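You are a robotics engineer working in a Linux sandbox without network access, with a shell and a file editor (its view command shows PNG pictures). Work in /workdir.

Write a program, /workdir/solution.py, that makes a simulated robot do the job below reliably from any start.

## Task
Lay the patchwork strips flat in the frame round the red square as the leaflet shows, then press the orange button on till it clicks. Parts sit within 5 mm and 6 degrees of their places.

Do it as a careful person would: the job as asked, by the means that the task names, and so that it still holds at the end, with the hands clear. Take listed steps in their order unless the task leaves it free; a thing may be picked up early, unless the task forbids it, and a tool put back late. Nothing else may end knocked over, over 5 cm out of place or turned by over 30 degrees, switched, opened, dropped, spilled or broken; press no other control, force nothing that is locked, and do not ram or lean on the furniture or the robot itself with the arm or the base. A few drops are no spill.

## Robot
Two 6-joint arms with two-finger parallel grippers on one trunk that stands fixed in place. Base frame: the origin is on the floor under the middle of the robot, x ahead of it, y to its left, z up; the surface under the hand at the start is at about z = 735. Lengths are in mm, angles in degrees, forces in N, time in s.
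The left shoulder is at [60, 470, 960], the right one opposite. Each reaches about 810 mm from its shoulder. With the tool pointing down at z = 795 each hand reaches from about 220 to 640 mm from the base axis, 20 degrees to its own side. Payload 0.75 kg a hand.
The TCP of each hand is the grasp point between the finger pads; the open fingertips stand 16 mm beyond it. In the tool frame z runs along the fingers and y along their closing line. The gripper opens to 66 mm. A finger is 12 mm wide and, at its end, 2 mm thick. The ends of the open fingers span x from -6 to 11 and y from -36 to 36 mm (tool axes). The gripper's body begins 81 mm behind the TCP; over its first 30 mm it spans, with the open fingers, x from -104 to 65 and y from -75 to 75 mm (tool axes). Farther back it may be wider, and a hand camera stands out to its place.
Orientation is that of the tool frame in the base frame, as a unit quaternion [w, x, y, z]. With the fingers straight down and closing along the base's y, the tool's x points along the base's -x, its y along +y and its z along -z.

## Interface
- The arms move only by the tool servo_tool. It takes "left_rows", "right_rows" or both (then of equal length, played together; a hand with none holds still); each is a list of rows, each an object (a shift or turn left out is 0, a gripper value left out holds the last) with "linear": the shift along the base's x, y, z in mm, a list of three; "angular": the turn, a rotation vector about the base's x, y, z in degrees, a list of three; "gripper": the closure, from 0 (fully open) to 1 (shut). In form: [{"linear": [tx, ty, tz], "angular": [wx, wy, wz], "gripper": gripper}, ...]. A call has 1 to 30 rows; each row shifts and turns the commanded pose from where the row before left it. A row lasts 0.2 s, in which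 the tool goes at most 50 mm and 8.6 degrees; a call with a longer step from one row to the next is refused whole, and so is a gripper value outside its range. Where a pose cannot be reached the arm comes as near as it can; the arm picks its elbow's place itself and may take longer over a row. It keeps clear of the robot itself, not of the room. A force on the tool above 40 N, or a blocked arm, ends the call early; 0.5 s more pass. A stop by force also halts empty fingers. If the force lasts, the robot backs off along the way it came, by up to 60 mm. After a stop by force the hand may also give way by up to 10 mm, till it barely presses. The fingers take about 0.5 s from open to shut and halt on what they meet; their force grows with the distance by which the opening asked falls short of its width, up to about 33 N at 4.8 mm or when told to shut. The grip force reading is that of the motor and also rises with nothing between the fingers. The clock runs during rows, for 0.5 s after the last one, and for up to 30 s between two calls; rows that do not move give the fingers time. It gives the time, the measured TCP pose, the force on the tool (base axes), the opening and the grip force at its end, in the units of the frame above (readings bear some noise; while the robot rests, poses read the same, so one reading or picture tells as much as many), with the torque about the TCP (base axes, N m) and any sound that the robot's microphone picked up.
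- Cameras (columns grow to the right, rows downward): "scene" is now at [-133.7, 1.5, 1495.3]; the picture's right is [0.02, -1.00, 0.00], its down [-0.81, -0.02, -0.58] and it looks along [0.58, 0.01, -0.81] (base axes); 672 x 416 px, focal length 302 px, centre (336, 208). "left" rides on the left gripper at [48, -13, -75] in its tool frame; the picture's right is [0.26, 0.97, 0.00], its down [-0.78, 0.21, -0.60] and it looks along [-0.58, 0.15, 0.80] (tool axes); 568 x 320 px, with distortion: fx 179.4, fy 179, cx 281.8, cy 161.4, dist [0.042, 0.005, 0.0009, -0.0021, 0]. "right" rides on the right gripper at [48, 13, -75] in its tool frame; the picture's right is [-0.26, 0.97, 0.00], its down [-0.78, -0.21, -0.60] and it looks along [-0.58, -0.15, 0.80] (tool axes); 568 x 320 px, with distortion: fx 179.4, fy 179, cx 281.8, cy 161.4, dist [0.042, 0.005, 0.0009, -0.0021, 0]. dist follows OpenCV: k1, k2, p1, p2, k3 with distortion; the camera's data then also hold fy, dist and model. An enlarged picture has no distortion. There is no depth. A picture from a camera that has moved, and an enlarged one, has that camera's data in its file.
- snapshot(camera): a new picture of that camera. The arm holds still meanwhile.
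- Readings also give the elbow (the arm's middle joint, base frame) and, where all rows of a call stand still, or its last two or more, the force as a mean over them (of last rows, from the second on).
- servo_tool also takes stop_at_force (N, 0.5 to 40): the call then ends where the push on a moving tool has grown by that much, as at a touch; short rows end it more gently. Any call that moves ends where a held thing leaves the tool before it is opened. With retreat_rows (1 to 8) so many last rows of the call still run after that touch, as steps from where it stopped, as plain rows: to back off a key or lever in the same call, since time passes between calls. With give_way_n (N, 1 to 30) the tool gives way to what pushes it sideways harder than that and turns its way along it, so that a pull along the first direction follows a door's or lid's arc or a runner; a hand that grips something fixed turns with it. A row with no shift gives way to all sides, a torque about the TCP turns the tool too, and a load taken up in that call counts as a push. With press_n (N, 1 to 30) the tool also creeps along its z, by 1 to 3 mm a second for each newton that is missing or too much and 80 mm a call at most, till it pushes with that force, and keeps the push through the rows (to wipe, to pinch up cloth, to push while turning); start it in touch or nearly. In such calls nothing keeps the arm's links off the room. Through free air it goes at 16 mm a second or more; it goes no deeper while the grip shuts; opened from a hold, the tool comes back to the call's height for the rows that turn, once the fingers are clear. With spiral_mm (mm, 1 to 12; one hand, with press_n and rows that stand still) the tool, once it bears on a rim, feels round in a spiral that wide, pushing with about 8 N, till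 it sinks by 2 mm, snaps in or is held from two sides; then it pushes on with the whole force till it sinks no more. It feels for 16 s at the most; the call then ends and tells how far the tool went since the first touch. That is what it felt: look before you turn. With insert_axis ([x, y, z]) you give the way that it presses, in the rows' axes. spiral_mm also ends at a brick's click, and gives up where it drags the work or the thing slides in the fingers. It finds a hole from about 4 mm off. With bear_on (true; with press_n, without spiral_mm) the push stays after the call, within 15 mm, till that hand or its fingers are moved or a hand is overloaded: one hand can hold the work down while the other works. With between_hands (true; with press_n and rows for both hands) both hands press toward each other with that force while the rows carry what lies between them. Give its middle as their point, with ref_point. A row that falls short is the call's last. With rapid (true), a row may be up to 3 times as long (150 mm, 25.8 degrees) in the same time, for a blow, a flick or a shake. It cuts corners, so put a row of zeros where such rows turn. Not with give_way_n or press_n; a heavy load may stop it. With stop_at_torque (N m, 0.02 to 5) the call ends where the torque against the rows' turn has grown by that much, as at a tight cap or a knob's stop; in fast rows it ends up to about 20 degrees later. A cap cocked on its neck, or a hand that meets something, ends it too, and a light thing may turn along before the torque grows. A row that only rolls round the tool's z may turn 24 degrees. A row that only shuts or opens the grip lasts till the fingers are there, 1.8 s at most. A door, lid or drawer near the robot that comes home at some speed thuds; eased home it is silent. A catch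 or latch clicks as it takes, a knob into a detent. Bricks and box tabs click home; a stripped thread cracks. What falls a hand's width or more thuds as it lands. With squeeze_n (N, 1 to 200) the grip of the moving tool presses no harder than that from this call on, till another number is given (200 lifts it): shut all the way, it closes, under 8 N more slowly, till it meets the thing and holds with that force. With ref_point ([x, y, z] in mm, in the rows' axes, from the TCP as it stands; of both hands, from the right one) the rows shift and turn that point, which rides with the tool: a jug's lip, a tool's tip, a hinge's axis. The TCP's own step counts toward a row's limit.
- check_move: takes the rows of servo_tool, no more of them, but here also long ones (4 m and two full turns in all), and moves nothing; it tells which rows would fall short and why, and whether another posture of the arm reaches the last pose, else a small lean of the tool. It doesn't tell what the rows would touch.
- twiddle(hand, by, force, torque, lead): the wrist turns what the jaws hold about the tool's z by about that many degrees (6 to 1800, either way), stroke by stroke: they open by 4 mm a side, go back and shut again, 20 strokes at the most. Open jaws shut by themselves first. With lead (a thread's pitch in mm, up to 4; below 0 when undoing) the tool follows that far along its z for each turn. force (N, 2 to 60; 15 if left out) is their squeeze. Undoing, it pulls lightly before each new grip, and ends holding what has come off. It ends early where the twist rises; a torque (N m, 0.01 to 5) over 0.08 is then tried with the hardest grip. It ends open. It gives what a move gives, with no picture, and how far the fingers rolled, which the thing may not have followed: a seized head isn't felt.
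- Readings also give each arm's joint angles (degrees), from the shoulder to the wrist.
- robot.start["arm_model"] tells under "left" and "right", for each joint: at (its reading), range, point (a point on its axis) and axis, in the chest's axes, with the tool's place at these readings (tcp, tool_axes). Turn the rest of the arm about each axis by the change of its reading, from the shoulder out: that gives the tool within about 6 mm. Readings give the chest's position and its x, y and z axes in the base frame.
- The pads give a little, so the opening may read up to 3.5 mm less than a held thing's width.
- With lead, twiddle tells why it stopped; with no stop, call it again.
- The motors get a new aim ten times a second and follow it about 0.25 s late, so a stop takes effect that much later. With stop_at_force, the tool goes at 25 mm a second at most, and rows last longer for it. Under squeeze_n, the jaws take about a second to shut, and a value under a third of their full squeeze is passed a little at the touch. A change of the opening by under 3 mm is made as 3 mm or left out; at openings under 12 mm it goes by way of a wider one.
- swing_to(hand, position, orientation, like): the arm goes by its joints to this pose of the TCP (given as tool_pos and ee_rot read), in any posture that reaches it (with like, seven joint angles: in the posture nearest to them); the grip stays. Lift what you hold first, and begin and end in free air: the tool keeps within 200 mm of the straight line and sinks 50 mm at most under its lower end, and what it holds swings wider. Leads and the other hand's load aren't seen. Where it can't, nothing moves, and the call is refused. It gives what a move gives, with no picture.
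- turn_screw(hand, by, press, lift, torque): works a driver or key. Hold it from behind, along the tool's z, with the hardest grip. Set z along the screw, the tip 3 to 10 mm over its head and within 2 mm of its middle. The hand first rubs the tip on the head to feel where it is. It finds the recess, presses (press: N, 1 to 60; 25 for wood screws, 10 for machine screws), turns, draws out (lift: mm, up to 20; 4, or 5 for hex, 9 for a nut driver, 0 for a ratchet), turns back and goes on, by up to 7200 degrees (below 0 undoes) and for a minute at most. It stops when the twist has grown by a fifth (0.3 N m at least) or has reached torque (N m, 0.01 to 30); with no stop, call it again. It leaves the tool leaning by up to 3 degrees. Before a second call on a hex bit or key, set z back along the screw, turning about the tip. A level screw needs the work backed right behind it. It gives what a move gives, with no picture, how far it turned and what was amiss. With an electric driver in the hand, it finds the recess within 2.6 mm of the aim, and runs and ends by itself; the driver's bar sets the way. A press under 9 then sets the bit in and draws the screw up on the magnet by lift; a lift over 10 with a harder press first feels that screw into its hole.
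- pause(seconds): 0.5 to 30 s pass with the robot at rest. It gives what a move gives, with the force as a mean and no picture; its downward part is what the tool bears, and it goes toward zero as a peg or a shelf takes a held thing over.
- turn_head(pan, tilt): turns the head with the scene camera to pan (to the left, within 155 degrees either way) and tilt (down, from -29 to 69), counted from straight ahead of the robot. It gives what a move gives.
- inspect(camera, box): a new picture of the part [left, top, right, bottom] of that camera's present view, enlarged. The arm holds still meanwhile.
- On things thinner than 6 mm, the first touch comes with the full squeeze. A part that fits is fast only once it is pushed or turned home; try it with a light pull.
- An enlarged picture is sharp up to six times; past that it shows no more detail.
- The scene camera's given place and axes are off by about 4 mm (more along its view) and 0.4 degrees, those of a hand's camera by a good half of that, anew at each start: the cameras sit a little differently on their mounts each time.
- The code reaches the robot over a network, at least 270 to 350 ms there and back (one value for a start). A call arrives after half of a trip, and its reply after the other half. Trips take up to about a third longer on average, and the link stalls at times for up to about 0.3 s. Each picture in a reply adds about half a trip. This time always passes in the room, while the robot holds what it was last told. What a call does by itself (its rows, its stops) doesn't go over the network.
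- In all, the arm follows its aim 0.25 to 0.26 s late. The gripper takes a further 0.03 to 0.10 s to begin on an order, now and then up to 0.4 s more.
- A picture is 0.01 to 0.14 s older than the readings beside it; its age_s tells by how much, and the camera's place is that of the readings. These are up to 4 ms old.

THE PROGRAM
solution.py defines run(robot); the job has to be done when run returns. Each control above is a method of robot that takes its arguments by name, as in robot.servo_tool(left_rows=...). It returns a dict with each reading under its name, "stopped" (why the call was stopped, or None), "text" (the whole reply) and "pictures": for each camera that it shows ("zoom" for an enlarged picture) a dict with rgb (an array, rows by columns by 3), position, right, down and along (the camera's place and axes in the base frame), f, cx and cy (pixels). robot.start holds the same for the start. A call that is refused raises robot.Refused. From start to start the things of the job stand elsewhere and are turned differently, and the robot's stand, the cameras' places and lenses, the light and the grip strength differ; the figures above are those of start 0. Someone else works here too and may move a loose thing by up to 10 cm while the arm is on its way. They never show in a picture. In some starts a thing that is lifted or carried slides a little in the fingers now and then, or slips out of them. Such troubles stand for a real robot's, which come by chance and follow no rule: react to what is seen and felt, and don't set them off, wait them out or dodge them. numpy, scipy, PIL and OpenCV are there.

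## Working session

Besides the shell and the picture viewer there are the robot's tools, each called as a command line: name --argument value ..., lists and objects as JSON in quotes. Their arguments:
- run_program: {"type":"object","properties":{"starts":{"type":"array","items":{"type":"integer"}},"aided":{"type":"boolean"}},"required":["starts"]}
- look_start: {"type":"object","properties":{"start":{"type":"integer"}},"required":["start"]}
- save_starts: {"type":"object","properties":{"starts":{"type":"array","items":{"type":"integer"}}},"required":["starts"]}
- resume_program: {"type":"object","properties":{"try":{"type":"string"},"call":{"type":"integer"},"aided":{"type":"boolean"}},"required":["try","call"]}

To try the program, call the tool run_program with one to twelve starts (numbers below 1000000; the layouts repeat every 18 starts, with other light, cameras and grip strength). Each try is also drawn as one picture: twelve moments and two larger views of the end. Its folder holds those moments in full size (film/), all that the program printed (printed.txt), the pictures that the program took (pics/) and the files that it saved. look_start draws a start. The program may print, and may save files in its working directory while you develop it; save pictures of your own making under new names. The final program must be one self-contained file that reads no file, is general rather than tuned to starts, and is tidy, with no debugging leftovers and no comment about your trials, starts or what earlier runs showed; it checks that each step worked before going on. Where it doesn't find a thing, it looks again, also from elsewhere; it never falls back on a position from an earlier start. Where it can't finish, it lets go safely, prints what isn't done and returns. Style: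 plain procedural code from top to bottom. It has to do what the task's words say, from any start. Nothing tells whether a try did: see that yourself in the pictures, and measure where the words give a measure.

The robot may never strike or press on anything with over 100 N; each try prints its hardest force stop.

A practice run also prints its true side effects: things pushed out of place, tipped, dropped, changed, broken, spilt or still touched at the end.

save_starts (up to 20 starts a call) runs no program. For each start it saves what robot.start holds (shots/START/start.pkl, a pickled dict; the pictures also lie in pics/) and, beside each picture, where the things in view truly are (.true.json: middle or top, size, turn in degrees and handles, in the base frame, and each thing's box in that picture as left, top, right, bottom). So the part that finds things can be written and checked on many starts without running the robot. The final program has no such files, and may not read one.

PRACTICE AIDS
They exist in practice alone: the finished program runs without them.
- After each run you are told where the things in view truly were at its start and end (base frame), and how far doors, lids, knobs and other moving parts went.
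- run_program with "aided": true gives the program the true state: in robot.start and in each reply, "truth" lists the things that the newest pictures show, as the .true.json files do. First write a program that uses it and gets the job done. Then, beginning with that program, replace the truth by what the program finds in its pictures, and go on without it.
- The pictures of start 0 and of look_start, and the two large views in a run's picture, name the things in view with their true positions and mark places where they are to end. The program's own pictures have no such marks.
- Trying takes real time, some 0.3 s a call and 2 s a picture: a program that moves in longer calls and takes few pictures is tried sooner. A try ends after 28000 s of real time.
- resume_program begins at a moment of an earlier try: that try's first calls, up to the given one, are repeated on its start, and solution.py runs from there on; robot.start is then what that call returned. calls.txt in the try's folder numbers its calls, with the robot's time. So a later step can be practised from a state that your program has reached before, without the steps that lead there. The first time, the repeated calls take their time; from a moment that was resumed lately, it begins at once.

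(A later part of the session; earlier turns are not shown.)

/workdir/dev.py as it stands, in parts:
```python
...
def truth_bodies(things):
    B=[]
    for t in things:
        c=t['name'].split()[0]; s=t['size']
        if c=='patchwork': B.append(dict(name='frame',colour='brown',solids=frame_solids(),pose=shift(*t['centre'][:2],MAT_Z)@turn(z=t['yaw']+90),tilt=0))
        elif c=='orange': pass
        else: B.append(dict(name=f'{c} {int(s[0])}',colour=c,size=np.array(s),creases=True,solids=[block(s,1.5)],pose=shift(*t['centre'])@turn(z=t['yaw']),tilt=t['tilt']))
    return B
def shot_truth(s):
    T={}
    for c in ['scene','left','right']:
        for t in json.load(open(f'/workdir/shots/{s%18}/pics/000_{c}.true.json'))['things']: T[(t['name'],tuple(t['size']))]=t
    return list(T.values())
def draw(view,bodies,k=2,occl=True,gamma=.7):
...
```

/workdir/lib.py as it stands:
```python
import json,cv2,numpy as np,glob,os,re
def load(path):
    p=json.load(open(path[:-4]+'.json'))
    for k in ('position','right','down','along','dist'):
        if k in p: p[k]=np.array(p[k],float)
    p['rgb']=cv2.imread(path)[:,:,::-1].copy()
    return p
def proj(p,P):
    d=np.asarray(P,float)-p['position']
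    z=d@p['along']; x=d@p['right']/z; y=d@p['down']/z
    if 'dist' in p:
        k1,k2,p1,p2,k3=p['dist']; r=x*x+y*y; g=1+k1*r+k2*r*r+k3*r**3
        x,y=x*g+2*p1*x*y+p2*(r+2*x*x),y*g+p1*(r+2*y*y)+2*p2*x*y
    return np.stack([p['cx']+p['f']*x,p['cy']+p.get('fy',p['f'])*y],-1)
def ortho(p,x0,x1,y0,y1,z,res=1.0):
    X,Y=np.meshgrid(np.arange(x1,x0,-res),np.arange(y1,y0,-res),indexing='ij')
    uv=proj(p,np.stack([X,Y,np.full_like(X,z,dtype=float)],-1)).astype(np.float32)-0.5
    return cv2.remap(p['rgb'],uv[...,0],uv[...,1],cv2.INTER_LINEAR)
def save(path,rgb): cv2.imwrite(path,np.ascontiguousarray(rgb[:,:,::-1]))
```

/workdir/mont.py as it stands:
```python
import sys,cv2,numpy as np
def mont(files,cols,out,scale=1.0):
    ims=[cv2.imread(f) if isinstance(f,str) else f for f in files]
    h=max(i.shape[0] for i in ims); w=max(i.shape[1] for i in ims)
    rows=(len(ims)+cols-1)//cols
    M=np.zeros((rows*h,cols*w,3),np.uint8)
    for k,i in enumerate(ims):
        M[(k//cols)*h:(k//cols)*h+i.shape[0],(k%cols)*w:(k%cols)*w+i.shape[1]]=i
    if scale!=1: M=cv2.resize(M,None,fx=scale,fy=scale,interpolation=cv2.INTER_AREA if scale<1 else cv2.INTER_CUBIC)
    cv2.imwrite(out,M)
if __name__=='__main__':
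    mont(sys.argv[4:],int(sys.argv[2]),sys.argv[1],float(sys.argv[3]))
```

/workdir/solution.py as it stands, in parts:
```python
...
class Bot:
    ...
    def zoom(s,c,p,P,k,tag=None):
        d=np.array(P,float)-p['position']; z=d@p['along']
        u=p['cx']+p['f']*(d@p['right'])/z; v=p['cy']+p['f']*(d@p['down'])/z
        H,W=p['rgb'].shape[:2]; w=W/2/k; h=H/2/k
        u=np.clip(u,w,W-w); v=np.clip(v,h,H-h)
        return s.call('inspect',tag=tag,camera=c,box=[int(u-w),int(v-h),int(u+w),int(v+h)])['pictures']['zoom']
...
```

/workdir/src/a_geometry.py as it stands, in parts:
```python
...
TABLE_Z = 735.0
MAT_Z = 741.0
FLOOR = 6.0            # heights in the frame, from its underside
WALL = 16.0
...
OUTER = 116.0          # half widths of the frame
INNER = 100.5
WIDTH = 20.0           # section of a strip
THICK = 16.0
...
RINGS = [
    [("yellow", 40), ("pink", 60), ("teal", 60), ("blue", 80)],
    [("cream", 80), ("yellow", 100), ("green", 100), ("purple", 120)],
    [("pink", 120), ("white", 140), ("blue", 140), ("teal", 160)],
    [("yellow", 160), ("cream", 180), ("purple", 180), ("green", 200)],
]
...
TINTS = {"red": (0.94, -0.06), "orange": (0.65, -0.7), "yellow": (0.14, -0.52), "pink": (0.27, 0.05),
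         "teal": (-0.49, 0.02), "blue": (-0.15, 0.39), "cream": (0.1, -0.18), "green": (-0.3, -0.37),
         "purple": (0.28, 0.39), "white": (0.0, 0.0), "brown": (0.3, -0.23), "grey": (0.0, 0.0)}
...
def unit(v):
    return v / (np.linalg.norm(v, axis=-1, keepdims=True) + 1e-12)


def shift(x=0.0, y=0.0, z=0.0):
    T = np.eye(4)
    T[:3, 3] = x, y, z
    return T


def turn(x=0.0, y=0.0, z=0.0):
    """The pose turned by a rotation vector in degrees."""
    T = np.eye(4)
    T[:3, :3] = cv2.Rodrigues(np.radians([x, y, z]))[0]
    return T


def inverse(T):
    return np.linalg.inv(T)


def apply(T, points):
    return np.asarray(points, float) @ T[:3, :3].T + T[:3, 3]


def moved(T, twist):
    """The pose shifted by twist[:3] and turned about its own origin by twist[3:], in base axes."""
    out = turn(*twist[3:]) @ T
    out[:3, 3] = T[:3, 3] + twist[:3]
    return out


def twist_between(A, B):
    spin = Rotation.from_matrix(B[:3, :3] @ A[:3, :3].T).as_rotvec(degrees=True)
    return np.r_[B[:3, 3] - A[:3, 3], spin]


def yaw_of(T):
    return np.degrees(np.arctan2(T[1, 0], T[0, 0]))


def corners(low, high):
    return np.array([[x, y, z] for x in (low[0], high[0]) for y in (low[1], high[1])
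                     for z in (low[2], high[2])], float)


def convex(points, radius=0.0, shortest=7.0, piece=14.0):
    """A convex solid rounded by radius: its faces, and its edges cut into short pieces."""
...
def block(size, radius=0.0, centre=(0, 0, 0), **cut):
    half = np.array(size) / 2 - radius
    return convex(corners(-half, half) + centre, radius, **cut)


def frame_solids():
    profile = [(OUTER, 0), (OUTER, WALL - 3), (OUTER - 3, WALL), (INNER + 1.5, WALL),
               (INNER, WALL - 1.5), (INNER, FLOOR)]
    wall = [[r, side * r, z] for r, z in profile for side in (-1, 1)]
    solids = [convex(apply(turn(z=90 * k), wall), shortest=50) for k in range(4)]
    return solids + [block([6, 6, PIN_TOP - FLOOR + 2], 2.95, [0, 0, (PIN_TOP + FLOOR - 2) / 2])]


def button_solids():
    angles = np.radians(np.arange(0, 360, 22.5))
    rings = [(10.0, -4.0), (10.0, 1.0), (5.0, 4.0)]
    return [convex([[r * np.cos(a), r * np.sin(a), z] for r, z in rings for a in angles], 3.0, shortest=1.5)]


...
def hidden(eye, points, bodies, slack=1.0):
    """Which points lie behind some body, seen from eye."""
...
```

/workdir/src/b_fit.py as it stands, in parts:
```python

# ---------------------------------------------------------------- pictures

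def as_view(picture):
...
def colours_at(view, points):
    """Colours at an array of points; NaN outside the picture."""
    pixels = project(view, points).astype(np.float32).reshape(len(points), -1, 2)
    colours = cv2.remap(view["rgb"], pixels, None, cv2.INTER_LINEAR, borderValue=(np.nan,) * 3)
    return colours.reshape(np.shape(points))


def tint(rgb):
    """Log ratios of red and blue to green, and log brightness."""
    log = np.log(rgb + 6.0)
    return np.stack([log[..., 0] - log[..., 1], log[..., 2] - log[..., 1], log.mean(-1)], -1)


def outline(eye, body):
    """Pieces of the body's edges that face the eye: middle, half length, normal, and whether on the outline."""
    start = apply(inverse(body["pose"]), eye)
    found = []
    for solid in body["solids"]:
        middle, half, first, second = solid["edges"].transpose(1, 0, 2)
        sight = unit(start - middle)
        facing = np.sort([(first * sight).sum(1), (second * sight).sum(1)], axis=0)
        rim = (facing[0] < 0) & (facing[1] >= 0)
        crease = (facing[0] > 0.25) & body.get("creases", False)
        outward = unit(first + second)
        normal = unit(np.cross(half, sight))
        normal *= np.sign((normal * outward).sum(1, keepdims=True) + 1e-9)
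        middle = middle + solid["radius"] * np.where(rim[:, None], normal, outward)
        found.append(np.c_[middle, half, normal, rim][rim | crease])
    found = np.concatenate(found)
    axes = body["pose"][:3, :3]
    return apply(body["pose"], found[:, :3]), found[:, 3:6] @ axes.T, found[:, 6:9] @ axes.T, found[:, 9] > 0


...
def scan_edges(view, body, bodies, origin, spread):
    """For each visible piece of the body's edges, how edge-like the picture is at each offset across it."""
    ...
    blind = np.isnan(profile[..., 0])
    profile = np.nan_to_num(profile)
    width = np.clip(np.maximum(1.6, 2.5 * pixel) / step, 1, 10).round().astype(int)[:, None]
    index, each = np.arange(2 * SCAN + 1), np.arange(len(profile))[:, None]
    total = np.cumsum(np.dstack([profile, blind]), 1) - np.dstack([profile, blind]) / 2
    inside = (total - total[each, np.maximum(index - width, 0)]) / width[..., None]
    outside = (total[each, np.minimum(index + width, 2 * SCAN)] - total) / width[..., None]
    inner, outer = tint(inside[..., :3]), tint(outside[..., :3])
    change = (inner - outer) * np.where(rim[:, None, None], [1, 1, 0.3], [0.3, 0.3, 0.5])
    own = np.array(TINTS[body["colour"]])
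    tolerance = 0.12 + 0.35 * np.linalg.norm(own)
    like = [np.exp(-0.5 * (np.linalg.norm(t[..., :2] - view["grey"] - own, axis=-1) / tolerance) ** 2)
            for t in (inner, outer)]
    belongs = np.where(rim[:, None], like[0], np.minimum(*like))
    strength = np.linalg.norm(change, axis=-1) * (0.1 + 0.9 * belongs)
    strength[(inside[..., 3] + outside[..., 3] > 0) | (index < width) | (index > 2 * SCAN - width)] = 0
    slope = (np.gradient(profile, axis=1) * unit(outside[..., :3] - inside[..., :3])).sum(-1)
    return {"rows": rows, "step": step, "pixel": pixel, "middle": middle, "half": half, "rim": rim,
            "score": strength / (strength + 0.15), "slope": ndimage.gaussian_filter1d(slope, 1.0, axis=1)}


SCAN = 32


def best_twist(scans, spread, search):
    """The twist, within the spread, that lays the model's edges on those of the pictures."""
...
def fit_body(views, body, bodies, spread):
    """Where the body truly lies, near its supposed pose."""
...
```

View /workdir/pics/m.png

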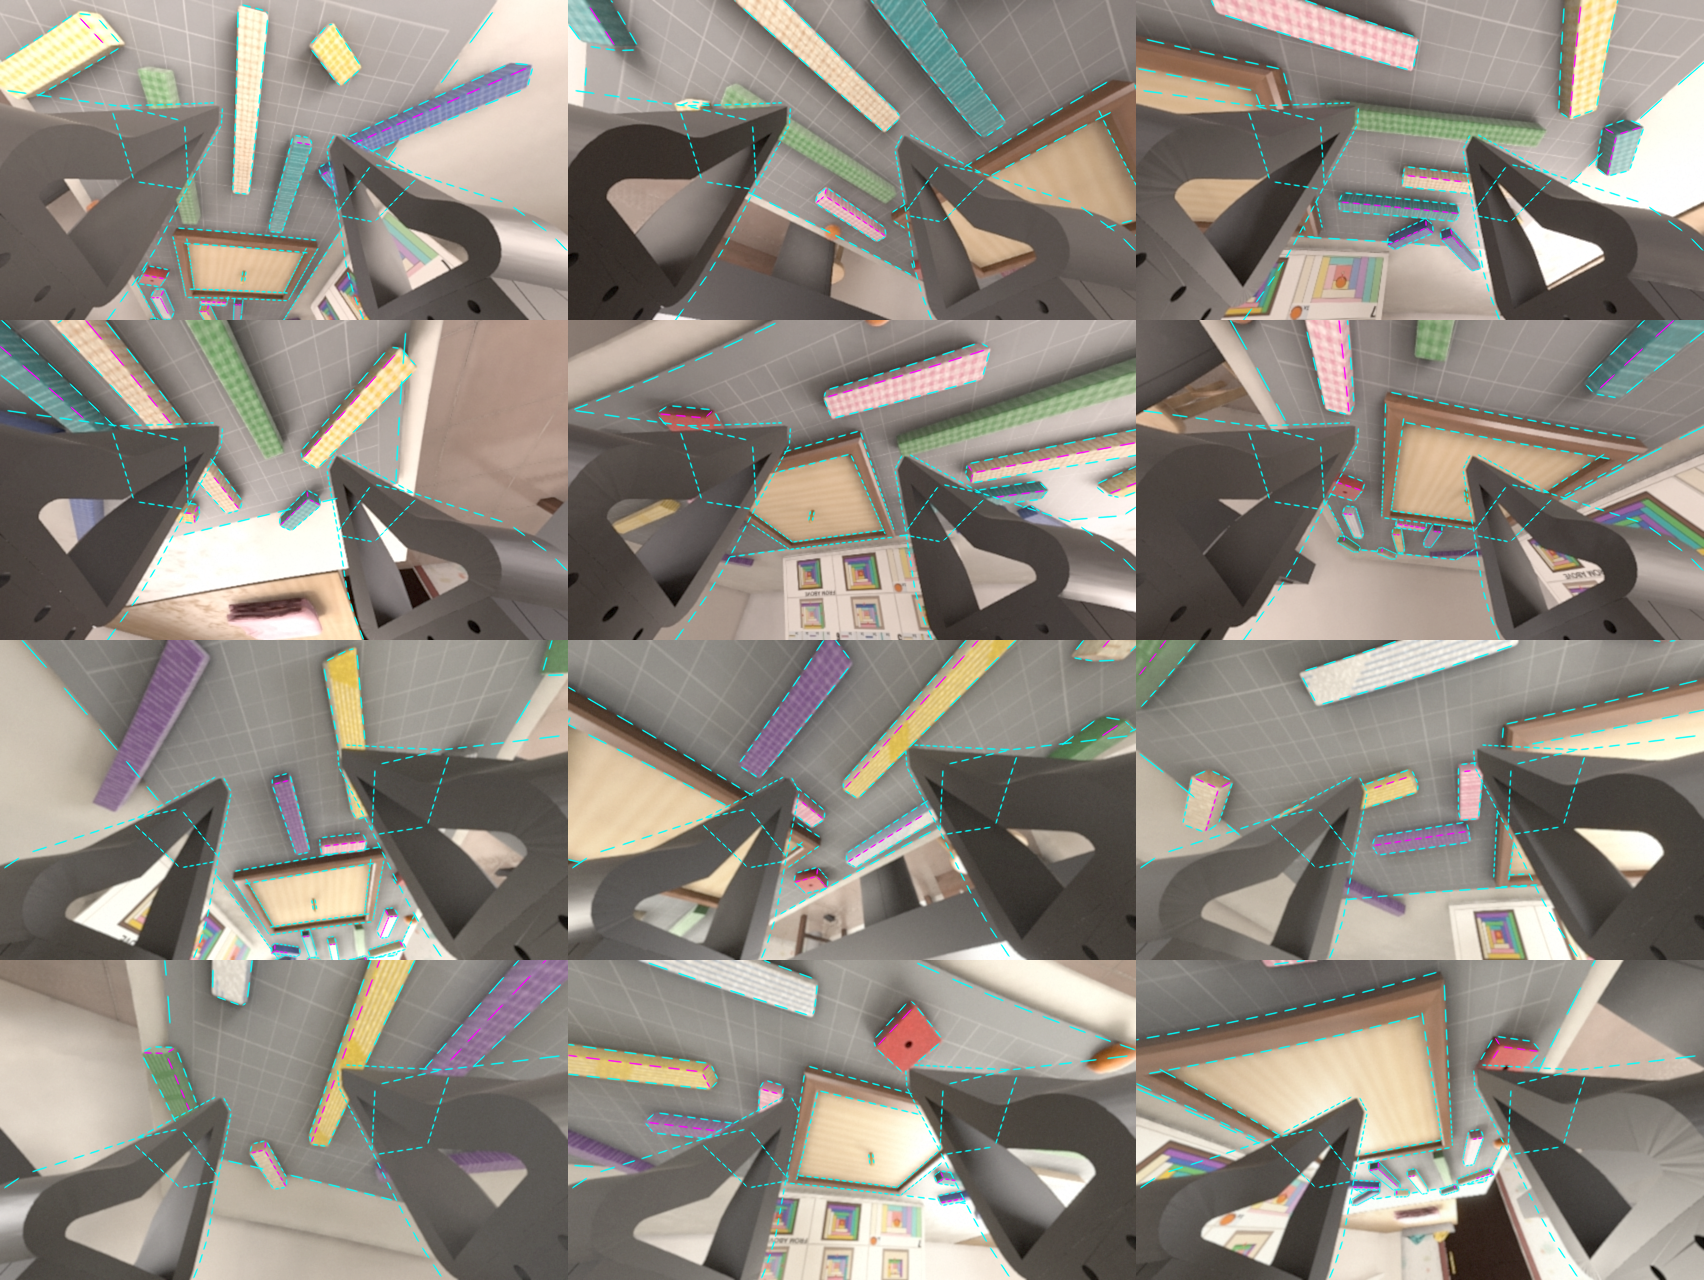

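```bash
cd /workdir
python3 - <<'E'
s=open('src/b_fit.py').read()
s=s.replace('''        normal *= np.sign((normal * outward).sum(1, keepdims=True) + 1e-9)
''','''        downward = (first - second) * np.sign((second - first) @ body["pose"][2, :3] + 1e-9)[:, None]
        normal *= np.sign((normal * np.where(rim[:, None], outward, downward)).sum(1, keepdims=True) + 1e-9)
''').replace('''    change = (inner - outer) * np.where(rim[:, None, None], [1, 1, 0.3], [0.3, 0.3, 0.5])
    own = np.array(TINTS[body["colour"]])
    tolerance = 0.12 + 0.35 * np.linalg.norm(own)
    like = [np.exp(-0.5 * (np.linalg.norm(t[..., :2] - view["grey"] - own, axis=-1) / tolerance) ** 2)
            for t in (inner, outer)]
    belongs = np.where(rim[:, None], like[0], np.minimum(*like))
    strength = np.linalg.norm(change, axis=-1) * (0.1 + 0.9 * belongs)
''','''    own = np.array(TINTS[body["colour"]])
    belongs = bell(np.linalg.norm(inner[..., :2] - view["grey"] - own, axis=-1), 0.12 + 0.35 * np.linalg.norm(own))
    strength = np.linalg.norm((inner - outer) * [1, 1, 0.3], axis=-1) * (0.1 + 0.9 * belongs)
''').replace('''SCAN = 32


''','').replace('''# ---------------------------------------------------------------- pictures
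''','''# ---------------------------------------------------------------- fitting models to pictures

SCAN = 32              # samples to either side of an edge

''')
open('src/b_fit.py','w').write(s)
s=open('src/a_geometry.py').read()
s=s.replace('''def shift(''','''def bell(value, width):
    return np.exp(-0.5 * (value / width) ** 2)


def ramp(value, low, high):
    return np.clip((value - low) / (high - low), 0, 1)


def shift(''',1).replace('''FLOOR = 6.0 ''','''MAT = np.array([360.0, 880.0])
FLOOR = 6.0 ''')
s+='''
def make_bodies():
    """All things on the table, the pieces in the leaflet's order, each with its place in the frame."""
    def body(name, colour, solids, **more):
        return name, dict(name=name, colour=colour, solids=solids, pose=None, sure=False, **more)

    level = FLOOR + THICK / 2
    board = apply(turn(y=30), corners([-3, -212, 0], [20, 212, 300]))
    bodies = [body("mat", "grey", [block([*MAT, 6], 0, [0, 0, -3], piece=30)]),
              body("leaflet", "grey", [convex(board)]),
              body("frame", "brown", frame_solids()),
              body("red square", "red", [block([39.6, 39.6, THICK], 1.5, piece=8)], creases=True,
                   size=np.array([40, 40, THICK]), turns=4, place=shift(z=level), ring=0)]
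    for ring, strips in enumerate(RINGS, 1):
        for side, (colour, length) in enumerate(strips):
            # A strip's x runs along it and its y points away from the red square.
            place = turn(z=-90 * (side + 1)) @ shift(-10 if side in (1, 2) else 0, 10 + WIDTH * ring, level)
            solid = block([length - 0.4, WIDTH - 0.4, THICK], 1.5, piece=9)
            bodies.append(body(f"{colour} {length} mm strip", colour, [solid], creases=True,
                               size=np.array([length, WIDTH, THICK]), turns=2, place=place, ring=ring))
    bodies.append(body("orange button", "orange", button_solids(), size=np.array([26.0, 26.0, 14.0]),
                       turns=12, place=shift(z=FLOOR + THICK + 7), ring=5))
    return dict(bodies)


def pieces(bodies):
    return [body for body in bodies.values() if "size" in body]


def located(bodies, but=None):
    return [body for body in bodies.values() if body["pose"] is not None and body is not but]


def clearance(points, bodies):
    """For each point, about how far it is from the nearest of the bodies."""
    least = np.full(np.shape(points)[:-1], 999.0)
    for body in bodies:
        local = apply(inverse(body["pose"]), points)
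        for solid in body["solids"]:
            least = np.minimum(least, (local @ solid["planes"][:, :3].T + solid["planes"][:, 3]).max(-1))
    return least


def beyond(body, half, points):
    """How far points lie outside a rectangle round the body's middle, seen from above."""
    return (abs(apply(inverse(body["pose"]), points)[..., :2]) - half).max(-1)

'''
open('src/a_geometry.py','w').write(s)
E
cat > src/c_survey.py <<'E'

# ---------------------------------------------------------------- finding things on the table

CELL = 2.5             # mm per cell of the plan view


def flat_spread(shift_mm, turn_deg):
    return np.diag([shift_mm, shift_mm, 0.05, 0.05, 0.05, turn_deg])


def own_spread(pose, shifts, turns):
    """A spread given in the axes of the pose."""
    return np.kron(np.eye(2), pose[:3, :3]) @ np.diag([*shifts, *turns])


def plan_view(views):
    """The table from above: place, tint and fine texture of each cell."""
    fine = np.mgrid[190:880:CELL / 2, -680:680:CELL / 2, MAT_Z + 8:MAT_Z + 9][..., 0].transpose(1, 2, 0)
    colours = np.full(fine.shape, np.nan, np.float32)
    for view in views:
        colours = np.where(np.isnan(colours), colours_at(view, fine), colours)
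    seen = ndimage.binary_erosion(np.isfinite(colours[..., 0]), iterations=4)
    colours = np.nan_to_num(colours)
    light = ndimage.gaussian_filter(tint(colours)[..., 2], 0.5)
    texture = ndimage.median_filter(ndimage.uniform_filter(abs(light - ndimage.median_filter(light, 7)), 3)[::2, ::2], 5)
    tints = tint(cv2.GaussianBlur(colours, (0, 0), 1.3))[::2, ::2]
    tints[..., :2] -= views[0]["grey"]
    return {"points": fine[::2, ::2], "tints": tints, "texture": texture, "seen": seen[::2, ::2]}


def likeness(plan, colour):
    """How much each cell looks like the colour, be it paled by bright light or deepened by shade."""
    tints, own = plan["tints"][..., :2], np.array(TINTS[colour])
    size = np.linalg.norm(own)
    if size == 0:
        return bell(np.linalg.norm(tints - [-0.02, 0.03], axis=-1), 0.07) * plan["seen"]
    share = tints @ own / size ** 2
    aside = np.linalg.norm(tints - share[..., None] * own, axis=-1)
    return bell(aside, 0.04 + 0.14 * size) * ramp(share, 0.25, 0.65) * ramp(share, 2.0, 1.45) * plan["seen"]


def best_matches(plan, evidence, patches, yaws, count=1, bonus=0.0):
    """Poses at which a pattern of weighted patches (x, y, length, width, weight) fits the evidence best."""
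    radius = int(max(np.hypot(abs(x) + a / 2, abs(y) + b / 2) for x, y, a, b, _ in patches) / CELL) + 1
    cells = np.mgrid[-radius:radius + 1, -radius:radius + 1, 0:1][..., 0].transpose(1, 2, 0) * CELL
    scores = []
    for yaw in yaws:
        local = apply(turn(z=-yaw), cells)
        kernel = np.zeros(local.shape[:2])
        for x, y, a, b, weight in patches:
            patch = ramp((abs(local[..., :2] - [x, y]) - [a / 2, b / 2]).max(-1), CELL / 2, -CELL / 2)
            kernel += weight * patch / patch.sum()
        scores.append(cv2.filter2D(evidence.astype(np.float32), -1, kernel))
    score, yaw = np.max(scores, 0) + bonus, np.array(yaws)[np.argmax(scores, 0)]
    found = []
    for _ in range(count):
        at = np.unravel_index(score.argmax(), score.shape)
        found.append((score[at], shift(*plan["points"][at][:2], MAT_Z) @ turn(z=yaw[at])))
        score[np.linalg.norm(plan["points"] - plan["points"][at], axis=-1) < 22] = -9
    return found


def find_mat(views, plan, bodies):
    """Finds the dark mat, and returns the correction of the scene camera that its known shape gives."""
    mat, (a, b) = bodies["mat"], MAT
    nearest = ndimage.distance_transform_edt(~plan["seen"], return_distances=False, return_indices=True)
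    light = plan["tints"][..., 2][tuple(nearest)]
    border = [patch for side in (-1, 1) for out in (-1, 1) for patch in
              ((side * (a / 2 + 7 * out), 0, 12, b, out), (0, side * (b / 2 + 7 * out), a, 12, out))]
    pose = best_matches(plan, light, border, np.arange(-12, 12.1, 1.0))[0][1]
    mat["pose"] = on_level(views[0], pose @ shift(z=8), MAT_Z)
    fit = fit_body(views, mat, [], flat_spread(5, 0.6))
    mat.update(pose=fit["pose"], sure=True)
    eye = views[0]["pose"]
    correction = np.eye(4)
    for scale in (1.0, 0.5):
        spread = scale * np.diag([5, 5, 6, 0.4, 0.4, 0.4])
        pose = correction @ eye
        scans = [scan_edges(dict(view, pose=pose), mat, [], pose[:3, 3], spread / 3) for view in views]
        fit = best_twist([scan for scan in scans if scan], spread, False)
        correction = moved(pose, -fit["twist"]) @ inverse(eye)
    return correction, fit["support"]


def mat_grey(view, bodies):
    """The tint of the bare mat in a picture, or None if too little of it shows."""
    points = apply(bodies["mat"]["pose"], np.mgrid[-170:171:10, -430:431:10, 0:1].reshape(3, -1).T)
    points = points[np.isfinite(colours_at(view, points)[:, 0])]
    if bodies["frame"]["pose"] is not None:
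        points = points[beyond(bodies["frame"], OUTER, points) > 10]
    points = points[~hidden(view["pose"][:3, 3], points, located(bodies) + view["covers"])]
    return np.median(tint(colours_at(view, points)), 0)[:2] if len(points) > 60 else None


def find_frame(views, plan, bodies):
    frame = bodies["frame"]
    walls = [patch for side in (-1, 1) for patch in
             ((side * 108, 0, 14, 230, 0.25), (0, side * 108, 230, 14, 0.25),
              (side * 135, 0, 12, 230, -0.15), (0, side * 130, 230, 12, -0.15))]
    off_mat = beyond(bodies["mat"], MAT / 2, plan["points"]) > 0
    _, pose = best_matches(plan, likeness(plan, "brown"), walls, np.arange(-44, 45, 2), bonus=-1.0 * off_mat)[0]
    fit = fit_body(views, dict(frame, pose=pose), [], flat_spread(4, 1.5))
    return fit["pose"] if fit["support"] > 0.3 else None


def find_leaflet(plan, bodies):
    """The foot of the leaflet, by the two dark drawings in its lowest row."""
    behind = apply(inverse(bodies["mat"]["pose"]), plan["points"])[..., 0] - MAT[0] / 2
    light = plan["tints"][..., 2]
    dark = ramp(ndimage.maximum_filter(light, (1, 45)) - light, 0.3, 0.7) * plan["seen"] * (behind > 0)
    pattern = [(65, 0, 70, 85, 1), (60, -136, 70, 70, 1), (12, -65, 18, 220, -0.8),
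               (65, -72, 70, 35, -0.5), (65, 60, 70, 16, -0.3), (60, -195, 70, 20, -0.4)]
    return best_matches(plan, dark, pattern, np.arange(-16, 17, 2), bonus=-1.0 * (behind < 0))[0][1] @ shift(z=-6)


def on_level(view, pose, z):
    """The pose slid along the line of sight to the height z."""
    sight = pose[:3, 3] - view["pose"][:3, 3]
    return shift(*sight * (z - pose[2, 3]) / sight[2]) @ pose


def ground_height(bodies, point):
    if beyond(bodies["frame"], INNER, point) < 0:
        return MAT_Z + FLOOR
    return MAT_Z if beyond(bodies["mat"], MAT / 2, point) < 0 else TABLE_Z


def upright(piece, pose):
    """The same pose of a symmetric piece, written with its z axis not pointing down."""
    return pose @ turn(x=180) if pose[2, 2] < 0 and piece["ring"] < 5 else pose


def loose_spread(view, piece, pose):
    """What one picture leaves open about a piece that may lean on something."""
    sight = unit(pose[:3, 3] - view["pose"][:3, 3])
    tip = min(10, 600 / piece["size"][0])
    return np.c_[own_spread(pose, [2.5, 2.5, 1], [12, tip, tip / 2 + 1]), np.r_[7 * sight, 0, 0, 0]]


def fit_lying(views, piece, pose, bodies):
    """Fits a piece near pose as lying flat, and failing that as lying on its side or aslant."""
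    others = located(bodies, but=piece)
    length, width, thick = piece["size"]
    ground = ground_height(bodies, pose[:3, 3])
    level = shift(*pose[:3, 3]) @ turn(z=yaw_of(pose))
    flat = fit_body(views, dict(piece, pose=on_level(views[0], level, ground + thick / 2)), others,
                    flat_spread(3.5, 2 + 200 / length))
    edge = beyond(bodies["mat"], MAT / 2, apply(flat["pose"], np.r_[corners(-piece["size"] / 2, piece["size"] / 2), [0 * X]]))
    flat["sure"] = flat["support"] > 0.55 and not (edge[-1] > -4 and edge.min() < 12)
    if piece["ring"] == 5 or flat["sure"] and flat["support"] > 0.75:
        return flat
    fits = [dict(flat, support=flat["support"] + (0.12 if flat["sure"] else 0.03))]
    for roll in (0, 30, -30, 90):
        start = on_level(views[0], flat["pose"], ground + width / 2) @ turn(x=roll)
        fit = fit_body(views, dict(piece, pose=start), others, loose_spread(views[0], piece, start))
        fits.append(dict(fit, sure=False, pose=upright(piece, fit["pose"])))
    return max(fits, key=lambda fit: fit["support"])


def tint_error(views, piece, pose, others):
    """How far the colour seen where the piece should be is from its own, in units of what is usual."""
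    points = apply(pose, np.mgrid[-0.42:0.43:0.06, -0.25:0.26:0.125, 0.2:0.3].reshape(3, -1).T * piece["size"])
    own, errors = np.array(TINTS[piece["colour"]]), []
    for view in views:
        colours = colours_at(view, points)
        colours[hidden(view["pose"][:3, 3], points + [0, 0, 5], others + view["covers"])] = np.nan
        tints = tint(colours.reshape(-1, 5, 3).mean(1))[:, :2] - view["grey"]
        errors += [e for e in np.linalg.norm(tints - own, axis=1) if np.isfinite(e)]
    return np.mean(errors) / (0.09 + 0.3 * np.linalg.norm(own)) if errors else 0.0


def find_piece(views, plan, bodies, piece):
    """Searches all the table that other things do not cover; returns the best fit or None."""
    others = located(bodies, but=piece)
    length, width, _ = piece["size"]
    evidence = likeness(plan, piece["colour"])
    local = apply(inverse(bodies["mat"]["pose"]), plan["points"])
    off_mat = beyond(bodies["mat"], MAT / 2, plan["points"])
    if piece["colour"] in ("white", "cream"):
        bare = (off_mat < -10) & (beyond(bodies["frame"], OUTER, plan["points"]) > 0)
        light = plan["tints"][..., 2]
        brighter = ramp(light - ndimage.grey_opening(light, 21), 0.1, 0.3)
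        evidence *= np.where(bare, brighter, ramp(plan["texture"], 0.008, 0.02))
    covered = np.zeros(evidence.shape, np.uint8)
    for body in others:
        for solid in body["solids"] if body["name"] != "mat" else []:
            shadow = [on_level(views[0], shift(*p), MAT_Z + 8)[:2, 3] for p in apply(body["pose"], solid["points"])]
            cells = np.rint((shadow - plan["points"][0, 0, :2]) / CELL).astype(np.int32)
            cv2.fillConvexPoly(covered, cv2.convexHull(cells[:, ::-1].copy()), 1)
    evidence = evidence * (1 - covered)
    pattern = [(0, 0, length - 2, width - 2, 1)] + [patch for side in (-1, 1) for patch in (
        (side * (length / 2 + 13), 0, 8, width - 4, -0.3), (0, side * (width / 2 + 15), length, 6, -0.25))]
    bonus = -0.15 * ramp(off_mat, 0, 100) - 1.0 * ((off_mat > 140) | (local[..., 0] < -MAT[0] / 2 - 30))
    fits = []
    matches = best_matches(plan, evidence, pattern, np.arange(0, 360 / piece["turns"], 5), 3, bonus)
    for score, pose in matches:
        if score > max(0.15, matches[0][0] - 0.3):
            fit = fit_lying(views, piece, pose @ shift(z=8), bodies)
            fit["merit"] = fit["support"] + 0.5 * score - 0.2 * tint_error(views, piece, fit["pose"], others)
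            fit["score"] = score  # dev
            fits.append(fit)
    best = max(fits, key=lambda fit: fit["merit"], default=None)
    if best: best["all"] = sorted([round(f["merit"], 2) for f in fits])  # dev
    return best if best and best["merit"] > 0.45 else None

E
cat > t5.py <<'E'
from dev import *
ims=[]; WW={}
for s in map(int,sys.argv[1:]) if sys.argv[1:] else range(18):
    fs=sorted(glob.glob(f'runs/00{4 if s<9 else 7}_start{s}/pics/*zoom.png')); fs=fs[1:] if s<9 else fs[:3]
    V=[as_view(load(fs[k])) for k in (1,0,2)]; TB={b['name']:b for b in truth_bodies(shot_truth(s))}
    t0=time.time(); B=make_bodies()
    plan=plan_view(V); g=np.median(plan['tints'][plan['seen']],0)[:2]
    for v in V: v['grey']=g
    C,sup=find_mat(V,plan,B); e0=V[0]['pose']
    for v in V: v['pose']=C@v['pose']
    g=mat_grey(V[0],B)
    for v in V: v['grey']=g
    plan=plan_view(V)
    B['frame']['pose']=find_frame(V,plan,B); B['frame']['sure']=True; B['leaflet']['pose']=find_leaflet(plan,B)
    A=TB['frame']['pose']@inverse(B['frame']['pose']); A=shift(*(TB['frame']['pose']-B['frame']['pose'])[:3,3])
    msg=[]
    for p in sorted(pieces(B),key=lambda p:(p['colour'] in('white','cream'),-p['size'][0])):
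        f=find_piece(V,plan,B,p); n=f"{p['colour']} {int(p['size'][0])}"
        if not f: msg.append(n+' MISSING'); continue
        p.update(pose=f['pose'],sure=f['sure']); tilt=np.degrees(np.arccos(min(1,f['pose'][2,2])))
        d=(A@f['pose']-TB[n]['pose'])[:3,3] if n in TB else np.zeros(3); tt=TB[n]['tilt'] if n in TB else 0
        if np.linalg.norm(d)>7 or abs(tilt-tt)>8 or f['merit']<.8 or (len(f['all'])>1 and f['all'][-1]-f['all'][-2]<.2): msg.append(f"{n} d{d.round()} tilt {tilt:.0f}/{tt} sup {f['support']:.2f} sc {f['score']:.2f} {np.array(f['all'])}")
    print(s,'%.2f'%sup,twist_between(e0,V[0]['pose']).round(1),(inverse(B['frame']['pose'])@B['mat']['pose'])[:2,3],'%.0fs'%(time.time()-t0)); [print('     ',m) for m in msg]
    ims.append(draw(V[0],located(B),1)[:340]); WW[s]=B
mont(ims[-9:],3,'pics/m.png')
if not sys.argv[1:]: pickle.dump(WW,open('WW.pkl','wb'))
E
python3 t5.py
```

```text
0 0.48 [-5.6  1.4  3.2  0.  -0.1 -0.1] [-35.85 320.25] 15s
      purple 180 d[0. 0. 0.] tilt 6/0 sup 0.73 sc 0.55 [0.66 0.72 0.87]
      yellow 160 d[126. 827.   2.] tilt 86/0 sup 0.57 sc 0.58 [0.5  0.51 0.63]
      purple 120 d[159. -50.  -2.] tilt 85/0 sup 0.49 sc 0.31 [0.02 0.03 0.49]
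      yellow 100 MISSING
      green 100 MISSING
      blue 80 d[ 6.  3. -6.] tilt 57/19 sup 0.95 sc 0.65 [0.43 0.44 1.1 ]
      white 140 d[-42. 166.   3.] tilt 28/0 sup 0.25 sc 0.59 [0.38 0.4  0.52]
1 0.70 [-2.5  0.9  1.4 -0.  -0.1  0. ] [-35.86 320.79] 14s
      purple 180 d[0. 0. 0.] tilt 0/0 sup 0.68 sc 0.56 [0.63 0.69 0.81]
      yellow 160 d[  8. 911.   1.] tilt 0/4 sup 0.45 sc 0.62 [0.53 0.54 0.54]
      purple 120 d[102. -56.  -6.] tilt 0/0 sup 0.83 sc 0.45 [0.53 0.74 1.01]
      yellow 100 d[ -14. -218.   -0.] tilt 6/7 sup 0.51 sc 0.47 [0.36 0.37 0.47]
      green 100 MISSING
      pink 60 d[ 4. -2. -6.] tilt 0/0 sup 0.87 sc 0.87 [1.22]
      yellow 40 MISSING
      cream 180 d[-2.  1. -0.] tilt 0/0 sup 0.85 sc 0.97 [1.14 1.3 ]
      white 140 d[-25. 439.   1.] tilt 30/0 sup 0.81 sc 0.59 [0.38 0.53 1.04]
      cream 80 d[254. 965.   2.] tilt 3/0 sup 0.48 sc 0.40 [0.22 0.27 0.6 ]
2 0.76 [-6.1 -5.7 -2.   0.2 -0.4  0.1] [-35.63  -1.53] 12sTraceback (most recent call last):
    m, n = a.shape[-2:]
    ^^^^
ValueError: not enough values to unpack (expected 2, got 0)

During handling of the above exception, another exception occurred:

Traceback (most recent call last):
  File "/workdir/t5.py", line 15, in <module>
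    A=TB['frame']['pose']@inverse(B['frame']['pose']); A=shift(*(TB['frame']['pose']-B['frame']['pose'])[:3,3])
                          ~~~~~~~^^^^^^^^^^^^^^^^^^^^
  File "/workdir/src/a_geometry.py", line 64, in inverse
    return np.linalg.inv(T)
           ~~~~~~~~~~~~~^^^
numpy.linalg.LinAlgError: 0-dimensional array given. Array must be at least two-dimensional
```

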